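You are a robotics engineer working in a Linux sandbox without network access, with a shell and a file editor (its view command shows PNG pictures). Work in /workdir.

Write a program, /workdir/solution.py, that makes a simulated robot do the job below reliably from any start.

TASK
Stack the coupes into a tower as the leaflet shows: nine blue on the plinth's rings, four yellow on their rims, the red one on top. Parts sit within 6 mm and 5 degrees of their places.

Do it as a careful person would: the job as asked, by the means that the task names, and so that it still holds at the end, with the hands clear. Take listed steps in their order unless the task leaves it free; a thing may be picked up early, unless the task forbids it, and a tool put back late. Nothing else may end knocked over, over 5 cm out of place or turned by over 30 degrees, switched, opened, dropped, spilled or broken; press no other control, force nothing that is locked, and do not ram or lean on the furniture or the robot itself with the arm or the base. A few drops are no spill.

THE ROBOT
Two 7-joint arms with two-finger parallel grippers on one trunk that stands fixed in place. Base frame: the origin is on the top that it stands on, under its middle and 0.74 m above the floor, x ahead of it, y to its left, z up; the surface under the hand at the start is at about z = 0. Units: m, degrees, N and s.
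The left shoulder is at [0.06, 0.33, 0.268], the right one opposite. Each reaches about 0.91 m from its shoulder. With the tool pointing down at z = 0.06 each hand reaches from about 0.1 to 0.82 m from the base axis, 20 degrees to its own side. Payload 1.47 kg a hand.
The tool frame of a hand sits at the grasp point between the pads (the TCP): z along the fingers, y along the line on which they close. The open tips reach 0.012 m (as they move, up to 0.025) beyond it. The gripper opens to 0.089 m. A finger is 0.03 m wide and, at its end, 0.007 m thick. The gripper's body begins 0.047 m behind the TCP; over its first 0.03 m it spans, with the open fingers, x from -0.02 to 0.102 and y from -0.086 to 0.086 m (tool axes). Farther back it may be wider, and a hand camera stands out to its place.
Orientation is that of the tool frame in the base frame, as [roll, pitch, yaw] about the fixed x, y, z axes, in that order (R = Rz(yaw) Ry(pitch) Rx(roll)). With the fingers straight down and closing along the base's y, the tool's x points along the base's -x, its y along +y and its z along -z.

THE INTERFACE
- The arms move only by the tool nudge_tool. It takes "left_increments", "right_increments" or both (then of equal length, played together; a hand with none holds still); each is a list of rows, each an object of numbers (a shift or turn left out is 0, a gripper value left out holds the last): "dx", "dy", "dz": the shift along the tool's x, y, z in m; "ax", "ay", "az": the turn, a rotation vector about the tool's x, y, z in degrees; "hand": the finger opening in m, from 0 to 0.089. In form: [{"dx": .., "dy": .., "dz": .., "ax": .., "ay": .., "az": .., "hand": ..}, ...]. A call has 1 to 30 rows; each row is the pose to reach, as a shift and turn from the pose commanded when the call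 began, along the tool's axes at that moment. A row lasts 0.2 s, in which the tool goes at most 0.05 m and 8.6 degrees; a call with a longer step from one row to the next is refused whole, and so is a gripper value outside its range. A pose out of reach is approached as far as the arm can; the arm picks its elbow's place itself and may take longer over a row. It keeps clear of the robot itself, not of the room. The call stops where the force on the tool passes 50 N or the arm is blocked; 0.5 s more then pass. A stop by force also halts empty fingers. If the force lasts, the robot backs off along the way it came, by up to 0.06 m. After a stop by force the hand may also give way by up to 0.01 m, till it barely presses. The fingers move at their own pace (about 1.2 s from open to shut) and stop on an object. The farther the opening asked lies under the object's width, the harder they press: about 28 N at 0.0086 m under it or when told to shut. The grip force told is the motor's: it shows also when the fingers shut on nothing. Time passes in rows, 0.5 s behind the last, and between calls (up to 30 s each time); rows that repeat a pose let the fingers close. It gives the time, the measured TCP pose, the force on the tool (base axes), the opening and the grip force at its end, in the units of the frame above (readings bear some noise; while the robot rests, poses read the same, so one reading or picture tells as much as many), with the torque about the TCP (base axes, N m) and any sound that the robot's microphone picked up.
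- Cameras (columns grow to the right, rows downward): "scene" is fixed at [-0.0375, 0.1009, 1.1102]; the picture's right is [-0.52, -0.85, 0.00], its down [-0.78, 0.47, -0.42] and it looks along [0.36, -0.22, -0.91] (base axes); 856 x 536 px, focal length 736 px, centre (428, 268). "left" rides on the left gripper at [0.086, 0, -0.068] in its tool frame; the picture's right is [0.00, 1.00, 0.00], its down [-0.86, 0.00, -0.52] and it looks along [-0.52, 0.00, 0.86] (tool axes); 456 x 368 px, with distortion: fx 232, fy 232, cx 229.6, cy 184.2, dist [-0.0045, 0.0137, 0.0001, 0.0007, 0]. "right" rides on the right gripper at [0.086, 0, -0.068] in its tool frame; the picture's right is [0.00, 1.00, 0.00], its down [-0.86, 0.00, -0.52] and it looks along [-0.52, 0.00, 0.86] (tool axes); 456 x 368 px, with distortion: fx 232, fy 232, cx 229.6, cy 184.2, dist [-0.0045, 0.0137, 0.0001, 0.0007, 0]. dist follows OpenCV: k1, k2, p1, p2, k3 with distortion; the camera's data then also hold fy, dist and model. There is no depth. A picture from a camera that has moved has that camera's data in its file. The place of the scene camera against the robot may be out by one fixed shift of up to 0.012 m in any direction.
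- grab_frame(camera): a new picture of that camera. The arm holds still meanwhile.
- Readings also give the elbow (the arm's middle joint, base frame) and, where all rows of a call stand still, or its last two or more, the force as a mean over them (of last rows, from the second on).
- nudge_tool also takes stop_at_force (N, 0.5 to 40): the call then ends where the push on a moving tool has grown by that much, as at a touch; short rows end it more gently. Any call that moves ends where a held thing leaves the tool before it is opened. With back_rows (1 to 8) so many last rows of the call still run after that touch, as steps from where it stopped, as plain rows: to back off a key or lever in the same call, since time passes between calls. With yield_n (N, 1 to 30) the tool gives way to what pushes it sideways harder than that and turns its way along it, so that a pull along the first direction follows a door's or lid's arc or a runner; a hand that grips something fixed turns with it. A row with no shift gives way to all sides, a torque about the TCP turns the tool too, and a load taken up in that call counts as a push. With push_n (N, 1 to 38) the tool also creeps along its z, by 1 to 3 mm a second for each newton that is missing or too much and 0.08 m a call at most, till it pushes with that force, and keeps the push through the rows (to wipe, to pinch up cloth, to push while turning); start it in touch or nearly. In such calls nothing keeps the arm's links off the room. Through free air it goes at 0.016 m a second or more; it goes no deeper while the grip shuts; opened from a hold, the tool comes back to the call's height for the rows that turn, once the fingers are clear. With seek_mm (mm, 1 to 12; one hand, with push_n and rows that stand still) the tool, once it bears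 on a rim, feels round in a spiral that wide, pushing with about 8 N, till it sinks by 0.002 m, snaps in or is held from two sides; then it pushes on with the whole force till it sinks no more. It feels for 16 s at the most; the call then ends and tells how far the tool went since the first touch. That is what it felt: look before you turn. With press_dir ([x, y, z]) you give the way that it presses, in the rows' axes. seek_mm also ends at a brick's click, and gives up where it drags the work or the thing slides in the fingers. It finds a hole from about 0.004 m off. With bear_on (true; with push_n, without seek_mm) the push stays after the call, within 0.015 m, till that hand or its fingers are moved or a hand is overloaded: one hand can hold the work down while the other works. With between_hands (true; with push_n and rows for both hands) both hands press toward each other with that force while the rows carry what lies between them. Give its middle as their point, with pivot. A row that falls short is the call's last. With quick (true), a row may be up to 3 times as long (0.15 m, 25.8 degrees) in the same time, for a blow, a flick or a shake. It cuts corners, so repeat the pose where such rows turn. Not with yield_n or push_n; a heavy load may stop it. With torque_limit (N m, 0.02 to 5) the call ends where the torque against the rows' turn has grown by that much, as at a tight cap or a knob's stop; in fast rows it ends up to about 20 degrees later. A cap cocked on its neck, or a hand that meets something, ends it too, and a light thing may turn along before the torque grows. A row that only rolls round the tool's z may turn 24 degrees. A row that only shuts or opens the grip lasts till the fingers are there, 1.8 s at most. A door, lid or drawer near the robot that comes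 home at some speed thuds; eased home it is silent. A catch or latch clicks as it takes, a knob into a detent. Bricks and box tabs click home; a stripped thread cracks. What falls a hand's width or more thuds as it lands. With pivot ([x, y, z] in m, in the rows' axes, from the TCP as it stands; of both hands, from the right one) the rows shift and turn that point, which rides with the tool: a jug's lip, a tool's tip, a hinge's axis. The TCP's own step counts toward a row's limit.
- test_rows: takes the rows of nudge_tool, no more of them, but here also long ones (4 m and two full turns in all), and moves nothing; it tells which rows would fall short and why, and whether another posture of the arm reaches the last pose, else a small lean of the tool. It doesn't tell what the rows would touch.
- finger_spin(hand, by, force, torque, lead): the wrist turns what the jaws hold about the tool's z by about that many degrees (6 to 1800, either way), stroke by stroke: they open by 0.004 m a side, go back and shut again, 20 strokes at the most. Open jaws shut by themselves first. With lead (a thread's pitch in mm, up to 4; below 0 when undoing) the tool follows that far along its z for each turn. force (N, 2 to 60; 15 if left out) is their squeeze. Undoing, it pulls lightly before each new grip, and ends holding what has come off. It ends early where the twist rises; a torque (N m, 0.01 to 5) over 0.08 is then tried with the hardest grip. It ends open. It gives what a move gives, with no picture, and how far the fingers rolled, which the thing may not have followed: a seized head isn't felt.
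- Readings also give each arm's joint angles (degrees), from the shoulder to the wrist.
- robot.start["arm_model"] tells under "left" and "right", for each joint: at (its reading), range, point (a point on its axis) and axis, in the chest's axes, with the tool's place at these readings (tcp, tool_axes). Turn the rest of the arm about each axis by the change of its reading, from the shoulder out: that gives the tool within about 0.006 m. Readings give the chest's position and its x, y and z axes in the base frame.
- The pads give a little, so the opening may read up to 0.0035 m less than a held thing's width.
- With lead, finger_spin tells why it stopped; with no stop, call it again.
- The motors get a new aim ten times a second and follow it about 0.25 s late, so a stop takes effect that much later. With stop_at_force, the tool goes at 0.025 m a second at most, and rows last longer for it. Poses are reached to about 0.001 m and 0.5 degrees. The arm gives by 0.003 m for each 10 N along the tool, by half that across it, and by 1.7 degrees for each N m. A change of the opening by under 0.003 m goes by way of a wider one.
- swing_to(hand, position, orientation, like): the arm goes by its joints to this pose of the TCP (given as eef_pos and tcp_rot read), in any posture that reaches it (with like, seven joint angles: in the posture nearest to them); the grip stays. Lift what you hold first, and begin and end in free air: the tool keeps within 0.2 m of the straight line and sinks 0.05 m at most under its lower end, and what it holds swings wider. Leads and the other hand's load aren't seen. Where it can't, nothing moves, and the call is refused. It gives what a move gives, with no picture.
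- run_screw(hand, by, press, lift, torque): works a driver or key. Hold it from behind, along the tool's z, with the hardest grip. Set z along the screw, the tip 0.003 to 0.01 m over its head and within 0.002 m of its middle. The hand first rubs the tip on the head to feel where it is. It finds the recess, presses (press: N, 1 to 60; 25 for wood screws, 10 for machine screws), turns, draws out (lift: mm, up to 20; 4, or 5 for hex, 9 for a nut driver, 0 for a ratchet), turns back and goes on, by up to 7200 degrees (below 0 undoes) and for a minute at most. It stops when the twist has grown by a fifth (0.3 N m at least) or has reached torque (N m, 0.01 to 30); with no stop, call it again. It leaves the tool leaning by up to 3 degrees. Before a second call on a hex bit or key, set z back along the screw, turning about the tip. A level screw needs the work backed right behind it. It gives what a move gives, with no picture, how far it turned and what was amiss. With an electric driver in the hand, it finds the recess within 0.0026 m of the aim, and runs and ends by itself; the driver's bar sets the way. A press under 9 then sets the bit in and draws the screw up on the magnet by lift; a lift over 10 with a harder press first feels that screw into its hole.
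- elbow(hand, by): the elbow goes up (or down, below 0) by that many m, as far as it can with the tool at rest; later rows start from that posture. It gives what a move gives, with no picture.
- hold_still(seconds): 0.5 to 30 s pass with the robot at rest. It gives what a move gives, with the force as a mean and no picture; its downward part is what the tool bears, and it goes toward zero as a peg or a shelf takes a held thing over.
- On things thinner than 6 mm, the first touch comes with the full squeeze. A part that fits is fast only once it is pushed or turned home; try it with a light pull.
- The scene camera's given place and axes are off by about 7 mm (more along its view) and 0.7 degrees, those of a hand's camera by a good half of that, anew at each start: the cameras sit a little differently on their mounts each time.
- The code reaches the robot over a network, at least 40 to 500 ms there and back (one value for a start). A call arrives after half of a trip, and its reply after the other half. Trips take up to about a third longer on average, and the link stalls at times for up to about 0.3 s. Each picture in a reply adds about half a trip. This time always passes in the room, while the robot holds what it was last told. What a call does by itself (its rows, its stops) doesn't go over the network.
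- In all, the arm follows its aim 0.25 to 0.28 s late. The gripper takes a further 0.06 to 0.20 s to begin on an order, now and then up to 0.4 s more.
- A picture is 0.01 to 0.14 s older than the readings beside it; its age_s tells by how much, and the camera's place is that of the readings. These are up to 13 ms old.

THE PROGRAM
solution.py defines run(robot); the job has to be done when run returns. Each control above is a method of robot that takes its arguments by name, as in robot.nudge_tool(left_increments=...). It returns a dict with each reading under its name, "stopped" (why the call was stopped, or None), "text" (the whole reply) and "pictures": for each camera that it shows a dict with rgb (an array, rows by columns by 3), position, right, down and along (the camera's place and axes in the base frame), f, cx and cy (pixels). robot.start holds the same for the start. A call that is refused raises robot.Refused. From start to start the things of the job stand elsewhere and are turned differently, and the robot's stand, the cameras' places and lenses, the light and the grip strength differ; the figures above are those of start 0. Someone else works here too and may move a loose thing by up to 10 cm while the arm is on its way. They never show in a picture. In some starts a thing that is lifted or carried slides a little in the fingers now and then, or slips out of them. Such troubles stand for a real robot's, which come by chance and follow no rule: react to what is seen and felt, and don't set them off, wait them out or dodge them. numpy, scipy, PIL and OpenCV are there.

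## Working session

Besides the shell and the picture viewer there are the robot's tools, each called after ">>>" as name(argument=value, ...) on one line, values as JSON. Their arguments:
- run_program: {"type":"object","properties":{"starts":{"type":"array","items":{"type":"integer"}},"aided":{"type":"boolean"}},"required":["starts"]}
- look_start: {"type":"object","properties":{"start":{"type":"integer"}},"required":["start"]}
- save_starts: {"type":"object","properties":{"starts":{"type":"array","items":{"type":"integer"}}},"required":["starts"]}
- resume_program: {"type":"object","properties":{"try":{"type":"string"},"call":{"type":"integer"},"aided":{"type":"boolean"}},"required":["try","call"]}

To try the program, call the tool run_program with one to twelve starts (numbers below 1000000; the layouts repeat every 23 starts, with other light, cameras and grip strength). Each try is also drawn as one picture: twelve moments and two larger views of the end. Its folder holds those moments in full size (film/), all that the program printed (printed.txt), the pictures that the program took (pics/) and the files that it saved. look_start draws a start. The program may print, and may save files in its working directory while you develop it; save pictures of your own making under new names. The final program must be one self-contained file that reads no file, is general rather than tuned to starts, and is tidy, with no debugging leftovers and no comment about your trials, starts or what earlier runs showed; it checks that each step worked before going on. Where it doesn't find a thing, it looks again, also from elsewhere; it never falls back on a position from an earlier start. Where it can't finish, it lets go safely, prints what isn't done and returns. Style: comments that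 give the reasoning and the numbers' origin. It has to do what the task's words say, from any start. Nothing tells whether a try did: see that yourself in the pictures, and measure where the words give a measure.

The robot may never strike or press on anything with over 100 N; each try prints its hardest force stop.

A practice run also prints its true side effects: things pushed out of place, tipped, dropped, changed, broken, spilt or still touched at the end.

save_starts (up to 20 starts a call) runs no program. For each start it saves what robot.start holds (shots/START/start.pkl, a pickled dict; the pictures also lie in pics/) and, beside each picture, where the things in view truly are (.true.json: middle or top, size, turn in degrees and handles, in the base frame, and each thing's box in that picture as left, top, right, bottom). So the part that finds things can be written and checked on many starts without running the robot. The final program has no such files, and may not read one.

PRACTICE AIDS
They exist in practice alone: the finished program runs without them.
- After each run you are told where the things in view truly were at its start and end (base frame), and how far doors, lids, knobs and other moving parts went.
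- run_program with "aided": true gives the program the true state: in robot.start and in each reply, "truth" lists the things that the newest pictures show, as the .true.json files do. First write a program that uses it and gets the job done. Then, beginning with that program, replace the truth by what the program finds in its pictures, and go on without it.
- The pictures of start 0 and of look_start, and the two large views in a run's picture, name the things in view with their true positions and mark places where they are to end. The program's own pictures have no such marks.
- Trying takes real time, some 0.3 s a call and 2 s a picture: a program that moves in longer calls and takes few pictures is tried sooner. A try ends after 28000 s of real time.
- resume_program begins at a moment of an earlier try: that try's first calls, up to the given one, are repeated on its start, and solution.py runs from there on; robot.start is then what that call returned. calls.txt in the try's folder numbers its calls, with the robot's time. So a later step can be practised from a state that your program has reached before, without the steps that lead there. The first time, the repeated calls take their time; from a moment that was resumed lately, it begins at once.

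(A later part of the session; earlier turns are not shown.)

```bash
cd /workdir/dev && ls -la && cat mk.sh && wc -l p1_vision.py p2_arm.py p3_job.py mock.py dbg.py && cat p1_vision.py
```

```text
total 17916
drwxr-xr-x 3 agent agent    4096 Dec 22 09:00 .
drwxr-xr-x 7 agent agent    4096 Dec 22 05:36 ..
-rwxr-xr-x 1 agent agent     424 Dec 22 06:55 all.sh
-rw-r--r-- 1 agent agent    1217 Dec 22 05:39 c.py
-rw-r--r-- 1 agent agent    2758 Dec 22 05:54 cal.py
-rw-r--r-- 1 agent agent    1510 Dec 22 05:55 col.py
-rw-r--r-- 1 agent agent    1222 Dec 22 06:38 dbg.py
-rw-r--r-- 1 agent agent    6858 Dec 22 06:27 exp1.py
-rw-r--r-- 1 agent agent    2834 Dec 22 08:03 exp2.py
-rw-r--r-- 1 agent agent    2747 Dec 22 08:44 exp3.py
-rw-r--r-- 1 agent agent    1581 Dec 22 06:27 kin.py
-rw-r--r-- 1 agent agent 1992848 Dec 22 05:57 leaf.npy
-rw-r--r-- 1 agent agent    1192 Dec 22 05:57 leaf.py
-rw-r--r-- 1 agent agent 3699187 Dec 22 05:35 m0.png
-rw-r--r-- 1 agent agent 3714267 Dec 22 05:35 m1.png
-rw-r--r-- 1 agent agent 3614258 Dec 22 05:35 m2.png
-rw-r--r-- 1 agent agent 3164667 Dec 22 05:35 m3.png
-rwxr-xr-x 1 agent agent     195 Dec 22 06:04 mk.sh
-rw-r--r-- 1 agent agent   16012 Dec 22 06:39 mock.py
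-rw-r--r-- 1 agent agent    4483 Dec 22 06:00 o0.txt
-rw-r--r-- 1 agent agent    4377 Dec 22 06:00 o1.txt
-rw-r--r-- 1 agent agent    9044 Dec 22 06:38 old_p2.py
-rw-r--r-- 1 agent agent   20570 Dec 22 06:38 old_p3.py
-rw-r--r-- 1 agent agent   24136 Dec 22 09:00 p1_vision.py
-rw-r--r-- 1 agent agent   15388 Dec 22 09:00 p2_arm.py
-rw-r--r-- 1 agent agent   31239 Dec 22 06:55 p3_job.py
-rw-r--r-- 1 agent agent    1210 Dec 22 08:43 pr1.py
-rw-r--r-- 1 agent agent    1260 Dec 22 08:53 pr2.py
-rw-r--r-- 1 agent agent    2541 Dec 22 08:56 pr3.py
-rw-r--r-- 1 agent agent    2379 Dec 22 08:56 pr4.py
-rw-r--r-- 1 agent agent    2583 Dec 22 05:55 prof.py
-rw-r--r-- 1 agent agent     919 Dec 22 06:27 rec.py
-rw-r--r-- 1 agent agent    1420 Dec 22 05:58 t1.py
-rw-r--r-- 1 agent agent    1638 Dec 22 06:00 t2.py
-rw-r--r-- 1 agent agent     487 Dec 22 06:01 t3.py
-rw-r--r-- 1 agent agent     834 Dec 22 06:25 t4.py
-rw-r--r-- 1 agent agent     767 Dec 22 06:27 t5.py
-rw-r--r-- 1 agent agent    1098 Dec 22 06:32 t6.py
-rw-r--r-- 1 agent agent     825 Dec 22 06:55 t7.py
drwxr-xr-x 2 agent agent    4096 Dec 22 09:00 v2
-rw-r--r-- 1 agent agent 1890245 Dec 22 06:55 z.png
#!/bin/bash
cd /workdir/dev; cat p1_vision.py p2_arm.py p3_job.py $1 > ../solution.py; python3 -c "import sys; sys.path.insert(0,'/workdir'); sys.dont_write_bytecode=True; import solution"; date
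  520 p1_vision.py
  315 p2_arm.py
  554 p3_job.py
  212 mock.py
   42 dbg.py
 1643 total
"""Stack fourteen coupes into the leaflet's tower: 3 x 3 blue, 2 x 2 yellow, one red.

The plinth's rings calibrate the hand cameras, which then find the coupes. Each coupe is
gripped round its bowl from above, measured in the hand, set down by touch and looked at
again. Lengths are in m, angles in degrees, and places in the base frame.
"""
import copy
from collections import namedtuple
from itertools import islice

import cv2
import numpy as np
from scipy import ndimage
from scipy.optimize import least_squares
from scipy.sparse import coo_matrix
from scipy.sparse.csgraph import dijkstra
from scipy.spatial import KDTree
from scipy.spatial.distance import cdist
from scipy.spatial.transform import Rotation

# ---------------------------------------------------------------- the things' measures

# A coupe as circles (radius, height over its sole), fitted to the edge of its colour in
# calibrated pictures. That edge lies up to 1 mm inside the true one.
HEIGHT, BOWL_RADIUS, FOOT_RADIUS = 0.078, 0.028, 0.024
BOWL = ((0.0278, HEIGHT), (0.0268, 0.064), (0.0250, 0.056), (0.0205, 0.049), (0.0105, 0.041))
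FOOT = ((0.0235, 0.0), (0.0233, 0.0025))
STEM = ((0.004, 0.003), (0.004, 0.041))

# The plinth: a square slate with 3 x 3 gold rings, measured in calibrated pictures.
PLINTH_TOP, PLINTH_HALF, PITCH, RING_RADIUS = 0.012, 0.105, 0.062, 0.0256
RINGS = np.array([(i, j) for i in (-1, 0, 1) for j in (-1, 0, 1)], float)

# The leaflet leans back at 60 degrees. Its print, in 2 cm cells from dark (#) to white (.),
# serves to find it: it is an obstacle, and the coupes drawn on it must not count.
LEAFLET_SLOPE, LEAFLET_CELL = 60.0, 0.02
LEAFLET = (
    ".+++++++++...........",
    "...++..++............",
    "......++.....+.......",
    ".........++......+...",
    "..+#+...+###+...++...",
    ".+####+.+###....+++..",
    ".+###+..+++++..++++..",
    "....+....+++....++...",
    ".....................",
    "..........+....+++++.",
    ".........+++..+#####.",
    "...+.....##++.+#####.",
    "...++...+###+.+#####.",
    "..+++...+###+.+#####.",
    "..........+....+++++.",
)

# Weights of white-balanced R, G, B that sum to zero, so that any grey gives 0, and that
# give 0 or less for the two other colours. Over the pixel's brightness, a coupe gives 0.12
# to 0.4 and the room less than 0.04.
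CHROMA = {"blue": (-0.5, -0.5, 1.0), "yellow": (0.0, 1.0, -1.0), "red": (1.0, -1.5, 0.5)}
TINT_NONE, TINT_FULL = 0.04, 0.10


def unit(angle):
    """The horizontal unit vector(s) with this heading."""
    return np.stack([np.cos(np.radians(angle)), np.sin(np.radians(angle))], -1)


def heading(vector):
    return np.degrees(np.arctan2(vector[1], vector[0]))


def wrap(angle):
    return (angle + 180.0) % 360.0 - 180.0


def turned(points, angle):
    """Plane points turned about the origin."""
    return np.asarray(points) @ np.array([unit(angle), unit(angle + 90.0)])


def at_height(points, z):
    points = np.asarray(points, float)
    return np.concatenate([points, np.full(points.shape[:-1] + (1,), z)], -1)


def circles(profile, count):
    around = unit(np.arange(count) * 360.0 / count)
    return np.concatenate([at_height(radius * around, z) for radius, z in profile])


def disc_kernel(radius, cell):
    reach = int(radius / cell)
    y, x = np.mgrid[-reach:reach + 1, -reach:reach + 1] * cell
    kernel = (np.hypot(x, y) <= radius).astype(np.float32)
    return kernel / kernel.sum()


def table_grid(cell):
    """Points [row, column, xy] over all of the table that the arms can reach."""
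    return np.stack(np.meshgrid(np.arange(-0.16, 0.80, cell), np.arange(-0.86, 0.86, cell),
                                indexing="ij"), -1)


# ---------------------------------------------------------------- pictures

def white_of(rgb):
    """A camera's colour cast: the median of its brighter greys, which the table dominates."""
    pixels = rgb.reshape(-1, 3).astype(np.float32)
    top = pixels.max(1)
    greys = pixels[(top - pixels.min(1) < 0.4 * top) & (top < 250)]
    return np.median(greys[greys.sum(1) >= np.percentile(greys.sum(1), 60)], 0)


class View:
    """A white-balanced picture with the geometry of the camera that took it."""

    def __init__(self, camera, picture, white, mount):
        self.camera = camera
        self.given = (np.array(picture["position"], float),
                      np.array([picture[axis] for axis in ("right", "down", "along")], float))
        self.focal = np.array([picture["f"], picture.get("fy", picture["f"])])
        self.centre = np.array([picture["cx"], picture["cy"]])
        self.dist = np.array(picture.get("dist", np.zeros(5)), float)
        rgb = picture["rgb"].astype(np.float32) / white
        self.grey = rgb.mean(2)
        self.chroma = {colour: rgb @ np.float32(weights) for colour, weights in CHROMA.items()}
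        # The 0.25 keeps the grain of black things from counting as colour.
        self.tint = {colour: np.clip((chroma / (3 * self.grey + 0.25) - TINT_NONE)
                                     / (TINT_FULL - TINT_NONE), 0, 1)
                     for colour, chroma in self.chroma.items()}
        self.clear = np.ones(self.grey.shape, np.float32)
        self.remount(mount)

    def remount(self, mount):
        """Correct the given pose by a shift and a rotation vector in the camera's axes."""
        position, axes = self.given
        self.position = position + mount[:3] @ axes
        self.axes = Rotation.from_rotvec(mount[3:]).as_matrix() @ axes

    def project(self, points):
        q = (points - self.position) @ self.axes.T
        depth = np.maximum(q[..., 2], 1e-3)
        x, y = (np.clip(q[..., i] / depth, -3, 3) for i in (0, 1))
        k1, k2, p1, p2, k3 = self.dist
        r2 = x * x + y * y
        radial = 1 + r2 * (k1 + r2 * (k2 + r2 * k3))
        bent = np.stack([x * radial + 2 * p1 * x * y + p2 * (r2 + 2 * x * x),
                         y * radial + 2 * p2 * x * y + p1 * (r2 + 2 * y * y)], -1)
        return bent * self.focal + self.centre

    def on_plane(self, pixels, z):
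        """Where the rays through these pixels meet the level plane at z."""
        flat = cv2.undistortPoints(((pixels - self.centre) / self.focal).reshape(-1, 1, 2),
                                   np.eye(3), self.dist).reshape(-1, 2)
        rays = at_height(flat, 1.0) @ self.axes
        return (self.position + rays * ((z - self.position[2]) / rays[:, 2:]))[:, :2]

    @staticmethod
    def sample(image, pixels):
        return ndimage.map_coordinates(image, [pixels[..., 1], pixels[..., 0]], order=1)

    def silhouette(self, parts):
        """The pixels covered by convex parts, each given by its corner points."""
        mask = np.zeros(self.grey.shape, np.uint8)
        for part in parts:
            part = part[(part - self.position) @ self.axes[2] > 0.005]
            if len(part) < 3:
                continue
            hull = cv2.convexHull(np.round(self.project(part) * 4).astype(np.int32))
            cv2.fillConvexPoly(mask, hull, 1, shift=2)
        return mask > 0

    def without(self, parts):
        """A copy in which nothing is read where these parts are seen."""
        view = copy.copy(self)
        view.clear = self.clear * ~self.silhouette(parts)
        return view


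# ---------------------------------------------------------------- plinth and calibration
# A plinth is [x, y, heading] of its middle ring.

def on_plinth(plinth, cells):
    return plinth[:2] + turned(PITCH * np.asarray(cells), plinth[2])


def search_plinth(view):
    """The best fit of nine bright rings on dark ground in one view: (contrast, plinth)."""
    cell = 0.002
    grid = table_grid(cell)
    grey = view.sample(view.grey, view.project(at_height(grid, PLINTH_TOP)))
    ground = cv2.morphologyEx(grey, cv2.MORPH_OPEN, np.ones((7, 7), np.uint8))
    lines = np.minimum((grey - ground) / (ground + 0.1), 0.5) * (ground < 0.6)
    y, x = np.mgrid[-16:17, -16:17] * cell
    ring = np.exp(-0.5 * ((np.hypot(x, y) - RING_RADIUS) / cell) ** 2)
    inside = np.hypot(x, y) < RING_RADIUS - 0.008
    response = cv2.filter2D(lines, -1, (ring / ring.sum() - inside / inside.sum()).astype(np.float32))
    best = (0.0, None)
    for angle in range(-45, 45, 2):
        rings = [np.roll(response, -shift, (0, 1))
                 for shift in np.round(turned(RINGS * PITCH, angle) / cell).astype(int)]
        # The weakest ring counts too: six rings alone would also fit one pitch aside.
        score = (np.mean(rings, 0) + np.min(rings, 0)) / 2
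        index = np.unravel_index(score.argmax(), score.shape)
        if score[index] > best[0]:
            best = (score[index], np.append(grid[index], angle))
    return best


def ring_pixels(view, plinth, reach):
    """Pixels on the rings' middle lines within reach of where they should be, and their ring."""
    steps = np.linspace(-reach, reach, 41)
    spokes = unit(np.arange(0, 360, 15))[:, None] * (RING_RADIUS + steps)[:, None]
    pixels = view.project(at_height(on_plinth(plinth, RINGS)[:, None, None] + spokes, PLINTH_TOP))
    grey = view.sample(view.grey, pixels)
    ground, peak = np.percentile(grey, 30, -1), grey.max(-1)
    weight = np.maximum(grey - (ground + peak)[..., None] / 2, 0) + 1e-9
    weight /= weight.sum(-1, keepdims=True)
    middle = weight @ steps
    spread = np.sqrt((weight * (steps - middle[..., None]) ** 2).sum(-1))
    # A ring is one thin line with slate on both sides and no coupe in front.
    good = ((peak > 1.4 * ground + 0.05) & (spread < 0.0011) & (np.abs(middle) < reach - 0.0015)
            & (view.sample(view.clear, pixels).min(-1) > 0.99)
            & (view.sample(np.maximum.reduce(list(view.tint.values())), pixels)[..., [0, -1]].max(-1) < 0.5))
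    return (weight[..., None] * pixels).sum(2)[good], np.nonzero(good)[0]


def ring_errors(view, plinth, pixels, rings):
    """How far these pixels lie from their rings, in mm."""
    spokes = view.on_plane(pixels, PLINTH_TOP) - on_plinth(plinth, RINGS)[rings]
    return (np.linalg.norm(spokes, axis=1) - RING_RADIUS) * 1000


def follow_plinth(view, plinth):
    """Refine the plinth's place in one view: (plinth, number of ring points that agree)."""
    agreeing = 0
    for reach in (0.008, 0.005, 0.004):
        found = ring_pixels(view, plinth, reach)
        if len(found[1]) < 20:
            return plinth, 0
        fit = least_squares(lambda p: ring_errors(view, p, *found), plinth,
                            x_scale=(1e-3, 1e-3, 1.0), loss="soft_l1", f_scale=0.4)
        plinth, agreeing = fit.x, int((np.abs(fit.fun) < 1.0).sum())
    return plinth, agreeing


def calibrate(sightings):
    """Fit the cameras' mounts and the plinth to (view, rough plinth in that view) pairs.

    Turning the wrist between views shows a mount's shift; moving sideways shows its turn.
    Returns the plinth, the mounts by camera and the rings' typical error in mm.
    """
    cameras = sorted({view.camera for view, _ in sightings})
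    plinth = sightings[0][1]
    found = [ring_pixels(view, rough, 0.004) for view, rough in sightings]
    # The mounts' stated errors, 4 mm and 0.4 degrees, hold what the views leave open.
    spread = np.tile([0.004] * 3 + [np.radians(0.4)] * 3, len(cameras))

    def errors(values):
        mounts = dict(zip(cameras, values[3:].reshape(-1, 6)))
        parts = [values[3:] / spread]
        for (view, _), points in zip(sightings, found):
            view.remount(mounts[view.camera])
            parts.append(ring_errors(view, values[:3], *points))
        return np.concatenate(parts)

    fit = least_squares(errors, np.append(plinth, np.zeros(len(spread))), loss="soft_l1", f_scale=0.5,
                        x_scale=np.append((1e-3, 1e-3, 0.1), spread / 4))
    typical = np.median(np.abs(errors(fit.x)))
    return fit.x[:3], dict(zip(cameras, fit.x[3:].reshape(-1, 6))), typical


# ---------------------------------------------------------------- leaflet
# A leaflet is [x, y, heading] of the middle of its lower edge; it leans along the heading.

def leaflet_points(leaflet, across, up):
    flat = np.stack([up * np.cos(np.radians(LEAFLET_SLOPE)), across], -1)
    height = up * np.sin(np.radians(LEAFLET_SLOPE))
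    return np.concatenate([leaflet[:2] + turned(flat, leaflet[2]), height[..., None]], -1)


def leaflet_sheet(leaflet, cell, margin=0.0):
    """Points all over the sheet, about a cell apart."""
    half, length = len(LEAFLET[0]) * LEAFLET_CELL / 2 + margin, len(LEAFLET) * LEAFLET_CELL + margin
    across, up = np.meshgrid(np.linspace(-half, half, int(2 * half / cell) + 2),
                             np.linspace(0, length, int(length / cell) + 2))
    return leaflet_points(leaflet, across.ravel(), up.ravel())


def search_leaflet(views):
    """The leaflet whose print correlates best with the views: (correlation, leaflet)."""
    shades = np.array([["#+.".index(mark) for mark in row] for row in LEAFLET], float).ravel()
    row, column = np.indices((len(LEAFLET), len(LEAFLET[0]))).reshape(2, -1)
    across = ((len(LEAFLET[0]) - 1) / 2 - column) * LEAFLET_CELL
    up = (len(LEAFLET) - row) * LEAFLET_CELL
    blurred = [cv2.GaussianBlur(view.grey, (0, 0), view.focal[0] / 100) for view in views]

    def scores(places, angle):
        points = leaflet_points(np.array([0, 0, angle]), across, up) + at_height(places, 0)[:, None]
        total, count = 0.0, 0.0
        for view, grey in zip(views, blurred):
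            pixels = view.project(points)
            weight = view.sample(view.clear, pixels)
            seen = weight.sum(1, keepdims=True) + 1e-6
            a, b = (values - (weight * values).sum(1, keepdims=True) / seen
                    for values in (view.sample(grey, pixels), shades))
            sums = [(weight * product).sum(1) for product in (a * b, a * a, b * b)]
            total = total + seen[:, 0] * sums[0] / np.sqrt(sums[1] * sums[2] + 1e-6)
            count = count + seen[:, 0]
        # A glimpse of a few cells can match anything, so it needs more to score.
        return total / (count + len(shades) / 2)

    best = (0.0, np.array([0.55, 0.0, 0.0]))
    for span, step, angles in (((0.2, 0.5), 0.02, (0,)), ((0.04, 0.04), 0.008, range(-15, 16, 3))):
        offsets = np.meshgrid(*(np.arange(-reach, reach + step / 2, step) for reach in span))
        places = best[1][:2] + np.stack(offsets, -1).reshape(-1, 2)
        for angle in angles:
            score = scores(places, angle)
            if score.max() > best[0]:
                best = (score.max(), np.append(places[score.argmax()], angle))
    return best


# ---------------------------------------------------------------- coupes

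SHELL = np.concatenate([
    circles([(BOWL_RADIUS, HEIGHT), (BOWL_RADIUS, 0.071), (BOWL_RADIUS, 0.064), (0.026, 0.056), (0.022, 0.049),
             (0.012, 0.041), (FOOT_RADIUS, 0.002)], 36),
    circles([(0.004, z) for z in np.arange(0.006, 0.04, 0.008)], 3)])


class Coupe:
    """A coupe's colour and pose: the middle of its sole, and axes with z toward its rim."""

    def __init__(self, colour, sole, axes=Rotation.identity()):
        self.colour, self.sole, self.axes = colour, np.array(sole, float), axes

    @property
    def axis(self):
        return self.axes.apply([0, 0, 1.0])

    @property
    def tilt(self):
        return np.degrees(np.arccos(np.clip(self.axis[2], -1, 1)))

    @property
    def fallen(self):
        return self.tilt > 8

    def along(self, height):
        return self.sole + height * self.axis

    def place(self, points):
        return self.sole + self.axes.apply(points)

    def parts(self, count=24):
        return [self.place(circles(profile, count)) for profile in (BOWL, FOOT, STEM)]

    def shell(self):
        """Points all over it, no more than 8 mm apart."""
        return self.place(SHELL)

    def clearance(self, points):
        """The least distance between these points and the cylinder that holds it."""
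        local = self.axes.apply(points - self.sole, inverse=True)
        return np.hypot(np.maximum(np.hypot(local[:, 0], local[:, 1]) - BOWL_RADIUS, 0),
                        np.maximum(np.abs(local[:, 2] - HEIGHT / 2) - HEIGHT / 2 + 0.004, 0)).min()

    def moved(self, change):
        """Shifted by change[:3], and tipped about its own x and y through its bowl's middle."""
        axes = self.axes * Rotation.from_rotvec([change[3], change[4], 0], degrees=True)
        pivot = HEIGHT - 0.01
        return Coupe(self.colour, self.along(pivot) + change[:3] - axes.apply([0, 0, pivot]), axes)


OUTWARD = unit(np.arange(0, 360, 7.5))


def outline_edges(view, coupe, reach):
    """Match the model's outline to colour edges up to reach (m) away.

    Returns model points, outward picture normals, the edges' places along the normals and
    their weights, and the number of outline points that are in plain view.
    """
    bowl, foot = circles(BOWL, 96), circles(FOOT, 96)
    pixels = [view.project(coupe.place(part)) for part in (bowl, foot)]
    extents = [part @ OUTWARD.T for part in pixels]
    picks = [extent.argmax(0) for extent in extents]
    points = np.concatenate([bowl[picks[0]], foot[picks[1]]])
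    starts = np.concatenate([pixels[0][picks[0]], pixels[1][picks[1]]])
    normals = np.concatenate([OUTWARD, OUTWARD])
    # Where bowl and foot overlap, neither is outline.
    shown = np.concatenate([(extents[i][picks[i]] - extents[1 - i].max(0)).max(1) > 2 for i in (0, 1)])
    shown &= view.sample(view.clear, starts) > 0.99

    span = int(max(2 * reach * view.focal[0] / np.linalg.norm(coupe.along(0.05) - view.position), 4))
    steps = np.arange(-span - 8, span + 9) / 2
    rays = starts[:, None] + steps[:, None] * normals[:, None]
    tint = view.sample(view.tint[coupe.colour], rays)
    fall = -ndimage.gaussian_filter1d(view.sample(view.chroma[coupe.colour], rays), 1.5, order=1)
    inside = ndimage.maximum_filter1d(tint, 5)[:, 3:-13]
    outside = ndimage.uniform_filter1d(tint, 3)[:, 14:-2]
    clear = ndimage.minimum_filter1d(view.sample(view.clear, rays), 13)[:, 8:-8] > 0.99
    peak = (fall == ndimage.maximum_filter1d(fall, 3))[:, 8:-8]
    edge = fall[:, 8:-8] * (peak & (inside > 0.6) & (outside < 0.4) & clear)
    best = (edge * (1 - 0.5 * np.abs(steps[8:-8]) / steps[-9])).argmax(1)
    index = np.arange(len(best))
    left, top, right = (fall[index, best + 8 + i] for i in (-1, 0, 1))
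    good = shown & (edge[index, best] > 0.008)
    fine = (left - right) / np.minimum(2 * (left - 2 * top + right), -1e-9)
    places = (starts * normals).sum(1) + steps[best + 8] + fine / 2
    # Rim and foot have crisp edges; reflections wash the colour out of the bowl's flank.
    weights = np.where((points[:, 2] < 0.01) | (points[:, 2] > HEIGHT - 0.001), 1.0, 0.25)
    return points[good], normals[good], places[good], weights[good], int(shown.sum())


def fit_coupe(views, coupe, freedom, reaches=(0.008, 0.004, 0.002)):
    """Fit a coupe's outline in the views: (coupe, share of its visible outline that agrees).

    freedom holds, row by row, the changes (as Coupe.moved takes them) that are to be expected.
    """
    freedom = np.asarray(freedom, float)
    amounts, share = np.zeros(len(freedom)), 0.0
    for reach in reaches:
        edges = [outline_edges(view, coupe.moved(amounts @ freedom), reach) for view in views]
        weights = np.concatenate([edge[3] for edge in edges])
        if len(weights) < 10:
            return coupe, 0.0

        def errors(values):
            trial = coupe.moved(values @ freedom)
            gaps = [(view.project(trial.place(points)) * normals).sum(1) - places
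                    for view, (points, normals, places, _, _) in zip(views, edges) if len(points)]
            return np.append(np.concatenate(gaps) * weights, 0.5 * values)

        fit = least_squares(errors, amounts, loss="soft_l1", f_scale=0.3, xtol=1e-3, ftol=1e-3)
        amounts = fit.x
        share = (np.abs(fit.fun[:len(weights)]) < 0.8).sum() / max(sum(edge[4] for edge in edges), 30)
    return coupe.moved(amounts @ freedom), share


STANDING = ((0.02, 0, 0, 0, 0), (0, 0.02, 0, 0, 0))
ANYHOW = np.diag((0.02, 0.02, 0.02, 20, 20))


def coverage(view, coupe):
    """(share of the coupe's visible silhouette that has its colour, share that is visible)."""
    pixels = view.project(coupe.place(circles(((0.02, 0.072), (0.011, 0.06), (0.017, 0.002)), 16)))
    clear = view.sample(view.clear, pixels)
    return (view.sample(view.tint[coupe.colour], pixels) * clear).sum() / max(clear.sum(), 1), clear.mean()


def standing_coupes(view, z=0.0):
    """All coupes in a view that stand at height z, each with its share of agreeing outline.

    Seen from anywhere, such a coupe's colour covers a disc at the rim's height and one at
    the foot's, one right over the other.
    """
    cell = 0.004
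    grid = table_grid(cell)
    levels = [(view.project(at_height(grid, z + height)), disc_kernel(radius, cell))
              for radius, height in ((0.026, 0.074), (0.022, 0.002))]
    found = []
    for colour, tint in view.tint.items():
        score = np.minimum(*(cv2.filter2D(view.sample(tint * view.clear, pixels), -1, kernel)
                             for pixels, kernel in levels))
        for _ in range(30):
            index = np.unravel_index(score.argmax(), score.shape)
            if score[index] < 0.6:
                break
            coupe, share = fit_coupe([view], Coupe(colour, at_height(grid[index], z)), STANDING)
            score[np.linalg.norm(grid - grid[index], axis=-1) < 0.03] = 0
            found.append((coupe, share))
    return found


def bowl_places(views, colour):
    """Places, the likeliest first, where rays through thick patches of a colour cross."""
    grid = table_grid(0.006).reshape(-1, 2)
    points = np.concatenate([at_height(grid, z) for z in np.arange(0.016, 0.24, 0.008)])
    score, backers = np.zeros(len(points)), np.zeros(len(points))
    for view in views:
        # What is masked may hide more of a bowl, so it doesn't make a patch thinner.
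        patches = cv2.medianBlur(np.uint8((view.tint[colour] > 0.5) | (view.clear < 0.5)), 3)
        pixels = view.project(points)
        seen = view.sample(view.clear, pixels) > 0.5
        thickness = (view.sample(cv2.distanceTransform(patches, cv2.DIST_L2, 3), pixels)
                     * ((points - view.position) @ view.axes[2]) / view.focal[0])
        score += seen * (np.minimum(thickness, BOWL_RADIUS) - 0.006)
        backers += seen & (thickness > 0.010)
    score[backers < 2] = 0
    while score.max() > 0.012:
        place = points[score.argmax()]
        score[np.linalg.norm(points - place, axis=1) < 0.03] = 0
        yield place


def explained(views, coupe):
    """The coloured less the uncoloured area under a coupe's silhouettes, in bowls."""
    total = 0.0
    for view in views:
        under = view.silhouette(coupe.parts(12))
        scale = (np.linalg.norm(coupe.along(0.05) - view.position) / view.focal[0] / BOWL_RADIUS) ** 2 / np.pi
        total += scale * ((2 * view.tint[coupe.colour][under] - 1) * view.clear[under]).sum()
    return total


def stray_coupe(views, colour):
    """The coupe, in any attitude, that best explains the views' patches of a colour, or None."""
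    attitudes = [Rotation.from_euler("yz", (tilt, angle), degrees=True) for tilt in (0, 30, 60, 87, 115, 145, 180)
                 for angle in np.linspace(0, 360, int(16 * np.sin(np.radians(tilt))) + 1, endpoint=False)]
    fits = []
    for place in islice(bowl_places(views, colour), 3):
        trials = [Coupe(colour, place - axes.apply([0, 0, 0.06]), axes) for axes in attitudes]
        for trial in sorted(trials, key=lambda trial: -explained(views, trial))[:4]:
            coupe, share = fit_coupe(views, trial, ANYHOW, reaches=(0.014, 0.01, 0.006, 0.004, 0.002))
            if share > 0.5 and coupe.shell()[:, 2].min() > -0.006:
                fits.append((explained(views, coupe) * share, coupe))
    if fits: dbg("  stray fits", [(round(g, 2), c.along(0.06).round(3), round(c.tilt)) for g, c in fits])  #D
    gain, coupe = max(fits, key=lambda fit: fit[0], default=(0.0, None))
    return coupe if gain > 0.6 else None
```

```bash
cd /workdir/dev && cat p2_arm.py
```

```text
# ---------------------------------------------------------------- the robot's shape
# A tool pose is [x, y, z, roll, pitch, yaw] as the robot reads it, with roll near 180 and the
# yaw (the heading of the camera's side) not wrapped. A pitch above 0 lowers the camera.
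# A ball is [x, y, z, radius].

WIDE, AJAR, SHUT = 0.080, 0.066, 0.040   # to come over a bowl, to let go, to grip with full force

# The links, measured to about 0.01 by aiming one hand at the other arm with test_rows. Each
# runs between two marks on the chain floor (0), shoulder, upper arm's end, elbow, forearm's
# start, wrist, last motor, flange, TCP (8), and lies inward of it along a joint's axis.
LINKS = (  # from, to, joint, inward, radius
    (0.15, 1.00, 1, 0.000, 0.065), (1.00, 1.36, 1, 0.076, 0.064), (1.30, 1.75, 3, 0.015, 0.058),
    (1.82, 3.00, 3, 0.028, 0.062), (3.00, 4.25, 3, -0.065, 0.058), (4.00, 4.50, 3, 0.000, 0.058),
    (4.70, 5.00, 5, -0.045, 0.055), (5.00, 6.80, 5, 0.000, 0.057), (7.20, 7.70, 5, 0.000, 0.105))
BEADS = np.array([(mark, *link[2:]) for link in LINKS for mark in np.linspace(*link[:2], 4)])
TRUNK, SWINGING, WRIST = slice(0, 8), slice(4, 32), slice(24, 32)

# The camera pole between the arms, measured the same way; it leans back.
POLE = np.array([(0, 0, 0, 0.056), (0, 0, 0.07, 0.038)]
                + [(0.03 - 0.31 * z, 0, z, 0.038) for z in np.arange(0.11, 0.7, 0.04)])


def axes_of(pose):
    return Rotation.from_euler("xyz", pose[3:], degrees=True)


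def shifted(pose, by):
    return pose + np.pad(by, (0, 6 - len(by)))


def raised(pose, by):
    return shifted(pose, (0, 0, by))


def backed(pose, z):
    """The pose drawn back along its fingers, but at 45 degrees or steeper, to the height z."""
    fingers = axes_of(pose).apply([0, 0, 1.0])
    sideways = fingers[:2] / max(-fingers[2], np.linalg.norm(fingers[:2]))
    return shifted(pose, np.append(-sideways, 1) * (z - pose[2]))


def hand_boxes(gap):
    """[box, (low, high), xyz] in tool axes: fingers, their links, housing and camera."""
    # The tips swing on an arc: 0.012 beyond the TCP when open, 0.025 when shut.
    pad, tip = gap / 2, 0.012 + 0.013 * np.sqrt(max(1 - (gap / 0.089) ** 2, 0))
    return np.array([
        [(-0.015, pad, tip - 0.042), (0.015, pad + 0.012, tip)],
        [(-0.015, -pad - 0.012, tip - 0.042), (0.015, -pad, tip)],
        [(-0.020, pad, -0.09), (0.020, pad + 0.042, tip - 0.042)],
        [(-0.020, -pad - 0.042, -0.09), (0.020, -pad, tip - 0.042)],
        [(-0.020, -0.040, -0.09), (0.020, 0.040, -0.047)],
        [(-0.040, -0.065, -0.15), (0.040, 0.065, -0.077)],
        [(0.040, -0.022, -0.15), (0.104, 0.022, -0.047)]])


def hand_corners(pose, gap):
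    """[box, corner, xyz] in the base frame."""
    picks = np.indices((2, 2, 2)).reshape(3, -1).T
    return pose[:3] + hand_boxes(gap)[:, picks, np.arange(3)] @ axes_of(pose).as_matrix().T


def hand_depth(pose):
    """How far the hand reaches under its TCP when it holds a bowl."""
    return pose[2] - hand_corners(pose, 2 * BOWL_RADIUS)[..., 2].min()


def clearance(pose, gap, things):
    """The least distance, up to 0.05, between the hand and these points or balls."""
    local, radii = (things[:, :3] - pose[:3]) @ axes_of(pose).as_matrix(), things[:, 3:].sum(1)
    near = (np.abs(local - (0.03, 0, -0.065)) < np.add.outer(radii, (0.125, 0.14, 0.14))).all(1)
    boxes, local = hand_boxes(gap), local[near, None]
    outside = np.maximum(np.maximum(boxes[:, 0] - local, local - boxes[:, 1]), 0)
    return (np.linalg.norm(outside, axis=-1) - radii[near, None]).min(initial=0.05)


def between(balls, things):
    """The least distance between balls and other balls or points."""
    return (cdist(balls[:, :3], things[:, :3]) - balls[:, 3:] - things[:, 3:].sum(1)).min(initial=1.0)


# ---------------------------------------------------------------- paths

def eased(poses, step):
    """Row poses along a path, a step or 8.3 degrees (8.6 may be) apart at most, with gentler
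    first and last rows so that the arm settles."""
    change = np.diff(poses, axis=0)
    rows = np.maximum(np.linalg.norm(change[:, :3], axis=1) / step, np.abs(change[:, 3:]).sum(1) / 8.3)
    along = np.append(0, np.cumsum(rows + 1e-6))
    speeds = np.ones(int(np.ceil(along[-1] + 1.6)))
    speeds[0] *= 0.5
    speeds[-2:] *= (0.65, 0.25)
    marks = np.cumsum(speeds) / speeds.sum() * along[-1]
    return np.stack([np.interp(marks, along, column) for column in poses.T], 1)


def rows_of(start, legs, step=0.04):
    """The row poses of each leg, which is a pose or a run of poses."""
    runs = []
    for leg in legs:
        runs.append(eased(np.vstack([start, leg]), step))
        start = runs[-1][-1]
    return runs


def route(start, goal, keep_off):
    """A smooth way over the table that shuns (points, radius, weight) zones where it can."""
    cell = 0.015
    grid = table_grid(cell)
    cost = np.ones(grid.shape[:2])
    for points, radius, weight in keep_off:
        if len(points):
            cost += weight * np.maximum(1 - KDTree(np.asarray(points)[:, :2]).query(grid)[0] / radius, 0)
    node = np.arange(cost.size).reshape(cost.shape)
    here = node[2:-2, 2:-2].ravel()
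    hops = [(i, j) for i in range(-2, 3) for j in range(-2, 3) if np.gcd(i, j) == 1]
    there = np.concatenate([here + i * cost.shape[1] + j for i, j in hops])
    lengths = np.repeat([np.hypot(*hop) for hop in hops], len(here))
    here = np.tile(here, len(hops))
    graph = coo_matrix((lengths * (cost.flat[here] + cost.flat[there]), (here, there)), (cost.size,) * 2)
    first, last = (np.linalg.norm(grid[2:-2, 2:-2] - end[:2], axis=-1).argmin() for end in (start, goal))
    first, last = node[2:-2, 2:-2].flat[first], node[2:-2, 2:-2].flat[last]
    before = dijkstra(graph.tocsr(), indices=first, return_predecessors=True)[1]
    nodes = [last]
    while nodes[-1] != first:
        nodes.append(before[nodes[-1]])
    way = np.vstack([start[:2], grid.reshape(-1, 2)[nodes[-2:0:-1]], goal[:2]])
    for _ in range(4):
        way[1:-1] = (way[:-2] + 2 * way[1:-1] + way[2:]) / 4
    return way


# ---------------------------------------------------------------- an arm

class Trouble(Exception):
    """A step did not work as meant, and the scene must be looked at again."""


class Arm:
    """One arm: its model, its commanded pose, its latest readings and its moves."""

    def __init__(self, robot, side):
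        self.robot, self.side, self.reading = robot, side, robot.start
        self.model = {name: np.array(values) for name, values in robot.start["arm_model"][side].items()}
        self.joints = np.vstack([self.model["point"], self.model["tcp"]]) + robot.start["chest position"]
        self.base = self.joints[0, :2]
        self.outward = np.sign(self.base[1])
        # The last joint reads about the tool's yaw less the arm's own heading (the right
        # arm is mirrored), which tells on what side of its end stop the wrist is.
        self.pose = self.pose_at(self.read("eef_pos"), self.outward * self.angles[6])
        self.pose = self.measured()

    def read(self, name):
        return self.reading[f"{self.side}_{name}"]

    @property
    def angles(self):
        return np.array(self.read("joint angles"))

    @property
    def holding(self):
        """Told to shut, empty fingers go to SHUT; round a bowl they stay well over that."""
        return self.read("grip_force") > 8 and self.read("finger_gap") > SHUT + 0.004

    def measured(self):
        pose = np.concatenate([self.read("eef_pos"), self.read("tcp_rot")])
        pose[3:] = self.pose[3:] + wrap(pose[3:] - self.pose[3:])
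        return pose

    def reach(self, place):
        return np.linalg.norm(np.asarray(place)[..., :2] - self.base, axis=-1)

    def bearing(self, place):
        return heading((np.asarray(place)[..., :2] - self.base).T)

    def pose_at(self, place, twist=0.0, pitch=0.0):
        """The tool pointing down at a place. With no twist the camera is on the far side."""
        return np.array([*place, 180.0, pitch, self.bearing(place) + twist])

    def twist(self, pose):
        return pose[5] - self.bearing(pose)

    # ------------------------------------------------------------ the model

    def skeleton(self, angles):
        """The joints' points (the TCP last) and axes, and the tool's axes, at these angles."""
        turn, points, axes = np.eye(3), [self.joints[0]], []
        for axis, change, link in zip(self.model["axis"], np.radians(angles - self.model["at"]),
                                      np.diff(self.joints, axis=0)):
            axes.append(turn @ axis)
            turn = turn @ cv2.Rodrigues(change * axis)[0]
            points.append(points[-1] + turn @ link)
        return np.array(points), np.array(axes), turn @ self.model["tool_axes"].T

    def bulk(self, angles):
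        """The balls that hold the arm and its hand."""
        points, axes, _ = self.skeleton(angles)
        forearm, motor = (points[i] + axes[i] * ((points[i - 1] - points[i]) @ axes[i]) for i in (4, 6))
        chain = np.array([points[0] * (1, 1, 0), *points[1:4], forearm, points[4], motor, *points[6:]])
        middles = np.maximum(1 - np.abs(BEADS[:, :1] - np.arange(len(chain))), 0) @ chain
        return np.hstack([middles - self.outward * BEADS[:, 2:3] * axes[BEADS[:, 1].astype(int)], BEADS[:, 3:]])

    def slack(self, angles):
        """How far the joints are from their nearest end stop."""
        return min((angles - self.model["range"][:, 0]).min(), (self.model["range"][:, 1] - angles).min())

    def solve(self, pose, angles, swivel=None):
        """The joint angles for a pose, or None; swivel holds the third joint at that angle.

        The least change of the angles, which this finds, is also the robot's choice as long
        as that keeps it clear of itself: the elbows agree to about 5 mm.
        """
        goal, free = axes_of(pose).as_matrix(), (np.arange(7) != 2) | (swivel is None)
        if swivel is not None:
            angles = angles + (swivel - angles[2]) * np.array([-1, 0, 1, 0, 0, 0, 0])
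        for _ in range(15):
            points, axes, tool = self.skeleton(angles)
            error = np.append(pose[:3] - points[-1], 0.3 * cv2.Rodrigues(goal @ tool.T)[0])
            if np.abs(error).max() < 0.001:
                return angles
            jacobian = np.hstack([np.cross(axes, points[-1] - points[:-1]), 0.3 * axes]).T * free
            step = np.degrees(jacobian.T @ np.linalg.solve(jacobian @ jacobian.T + 1e-5 * np.eye(6), error))
            angles = angles + step / max(np.abs(step).max() / 25, 1)
        return None

    def posture(self, pose, swivel=0.0):
        """The angles for a pose with the elbow on top, or None."""
        guess = np.array([-self.outward * self.bearing(pose), -10, 0, 130, 0, 60, self.outward * self.twist(pose)])
        return self.solve(pose, guess, swivel)

    # ------------------------------------------------------------ moves

    def rows(self, poses):
        back, turn, rows = axes_of(self.pose).inv(), np.zeros(3), []
        for pose in poses:
            # Past half a turn, the rotation vector must go on growing and not flip.
            short = (back * axes_of(pose)).as_rotvec(degrees=True)
            turn = min(short, short * (1 - 360 / (np.linalg.norm(short) + 1e-9)), key=lambda v: np.linalg.norm(v - turn))
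            rows.append(dict(zip(("dx", "dy", "dz", "ax", "ay", "az"),
                                 back.apply(pose[:3] - self.pose[:3]).tolist() + turn.tolist())))
        return rows

    def can_follow(self, legs):
        """Ask the robot whether the arm gets along these legs, clear of the robot itself."""
        runs = rows_of(self.pose, legs)
        # It takes 30 rows: thin each leg evenly but keep its end.
        stride = int(np.ceil(sum(map(len, runs)) / (30 - len(runs))))
        rows = self.rows(np.vstack([poses[::-stride][::-1] for poses in runs]))
        try:
            reply = self.robot.test_rows(**{f"{self.side}_increments": rows})
        except self.robot.Refused as refusal:  #D
            dbg("refused", refusal)  #D
            return False  #D
        except self.robot.Refused:
            return False
        if "every row is in reach" not in reply["text"]: dbg("   TEST_ROWS:", reply["text"][:200])  #D
        return "every row is in reach" in reply["text"]

    def settle(self, reading, pose):
        """Take in the reply to a move to this pose; returns why the arm isn't there, or None."""
        self.reading, self.pose = reading, np.array(pose)
        error = self.measured() - self.pose
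        short = np.abs(error[:3]).max() > 0.006 or np.abs(error[3:]).max() > 3
        stopped = reading["stopped"] or ("it fell short" if short else None)
        # Rows count from the commanded pose, which only the noisy readings tell: trust them
        # fully after a stop, otherwise just enough to keep from drifting.
        self.pose += error * (1.0 if stopped else 0.2)
        return stopped

    def send(self, poses, gap=None, **options):
        """Run one call through these poses; returns why it stopped early, or None."""
        rows = self.rows(poses)
        if gap is not None:
            rows[0]["hand"] = gap
        return self.settle(self.robot.nudge_tool(**{f"{self.side}_increments": rows}, **options), poses[-1])

    def move(self, *legs, step=0.04, gap=None):
        """Go along each leg, easing to rest between legs."""
        calls = [[]]
        for poses in rows_of(self.pose, legs, step):
            if calls[-1] and len(calls[-1]) + len(poses) > 30:
                calls.append([])
            for pose in poses:
                if len(calls[-1]) == 30:
                    calls.append([])
                calls[-1].append(pose)
        for poses in calls:
            stopped = self.send(poses, gap)
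            gap = None
            if stopped:
                raise Trouble(f"the {self.side} arm stopped: {stopped}")

    def feel_to(self, pose, force, fine=0.0):
        """Go straight to a pose unless something is touched; the last `fine` m go at 5 mm/s."""
        length = np.linalg.norm(pose[:3] - self.pose[:3])
        fine = min(fine, length)
        marks = np.append(np.linspace(0, length - fine, int((length - fine) / 0.0045) + 2)[1:],
                          np.linspace(length - fine, length, int(fine / 0.001) + 1)[1:])
        poses = [self.pose + (pose - self.pose) * mark / max(length, 1e-9) for mark in marks]
        return any(self.send(poses[i:i + 30], stop_at_force=force) for i in range(0, len(poses), 30))

    def set_gap(self, gap):
        self.send([self.pose], gap)
        return self.read("finger_gap")

    def swivel_to(self, swivel):
        """Swing the elbow round the resting tool, in steps so short that the tool hardly strays."""
        for step in np.linspace(self.angles[2], swivel, int((abs(swivel - self.angles[2]) + 26) / 30) + 1)[1:]:
            angles = self.solve(self.pose, self.angles, step)
            if angles is None:
                raise Trouble(f"the {self.side} elbow can't swing round")
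            if self.settle(self.robot.swing_to(hand=self.side, position=self.pose[:3].tolist(), like=angles.tolist(),
                                               orientation=wrap(self.pose[3:]).tolist()), self.pose):
                raise Trouble(f"the {self.side} elbow was stopped")
```

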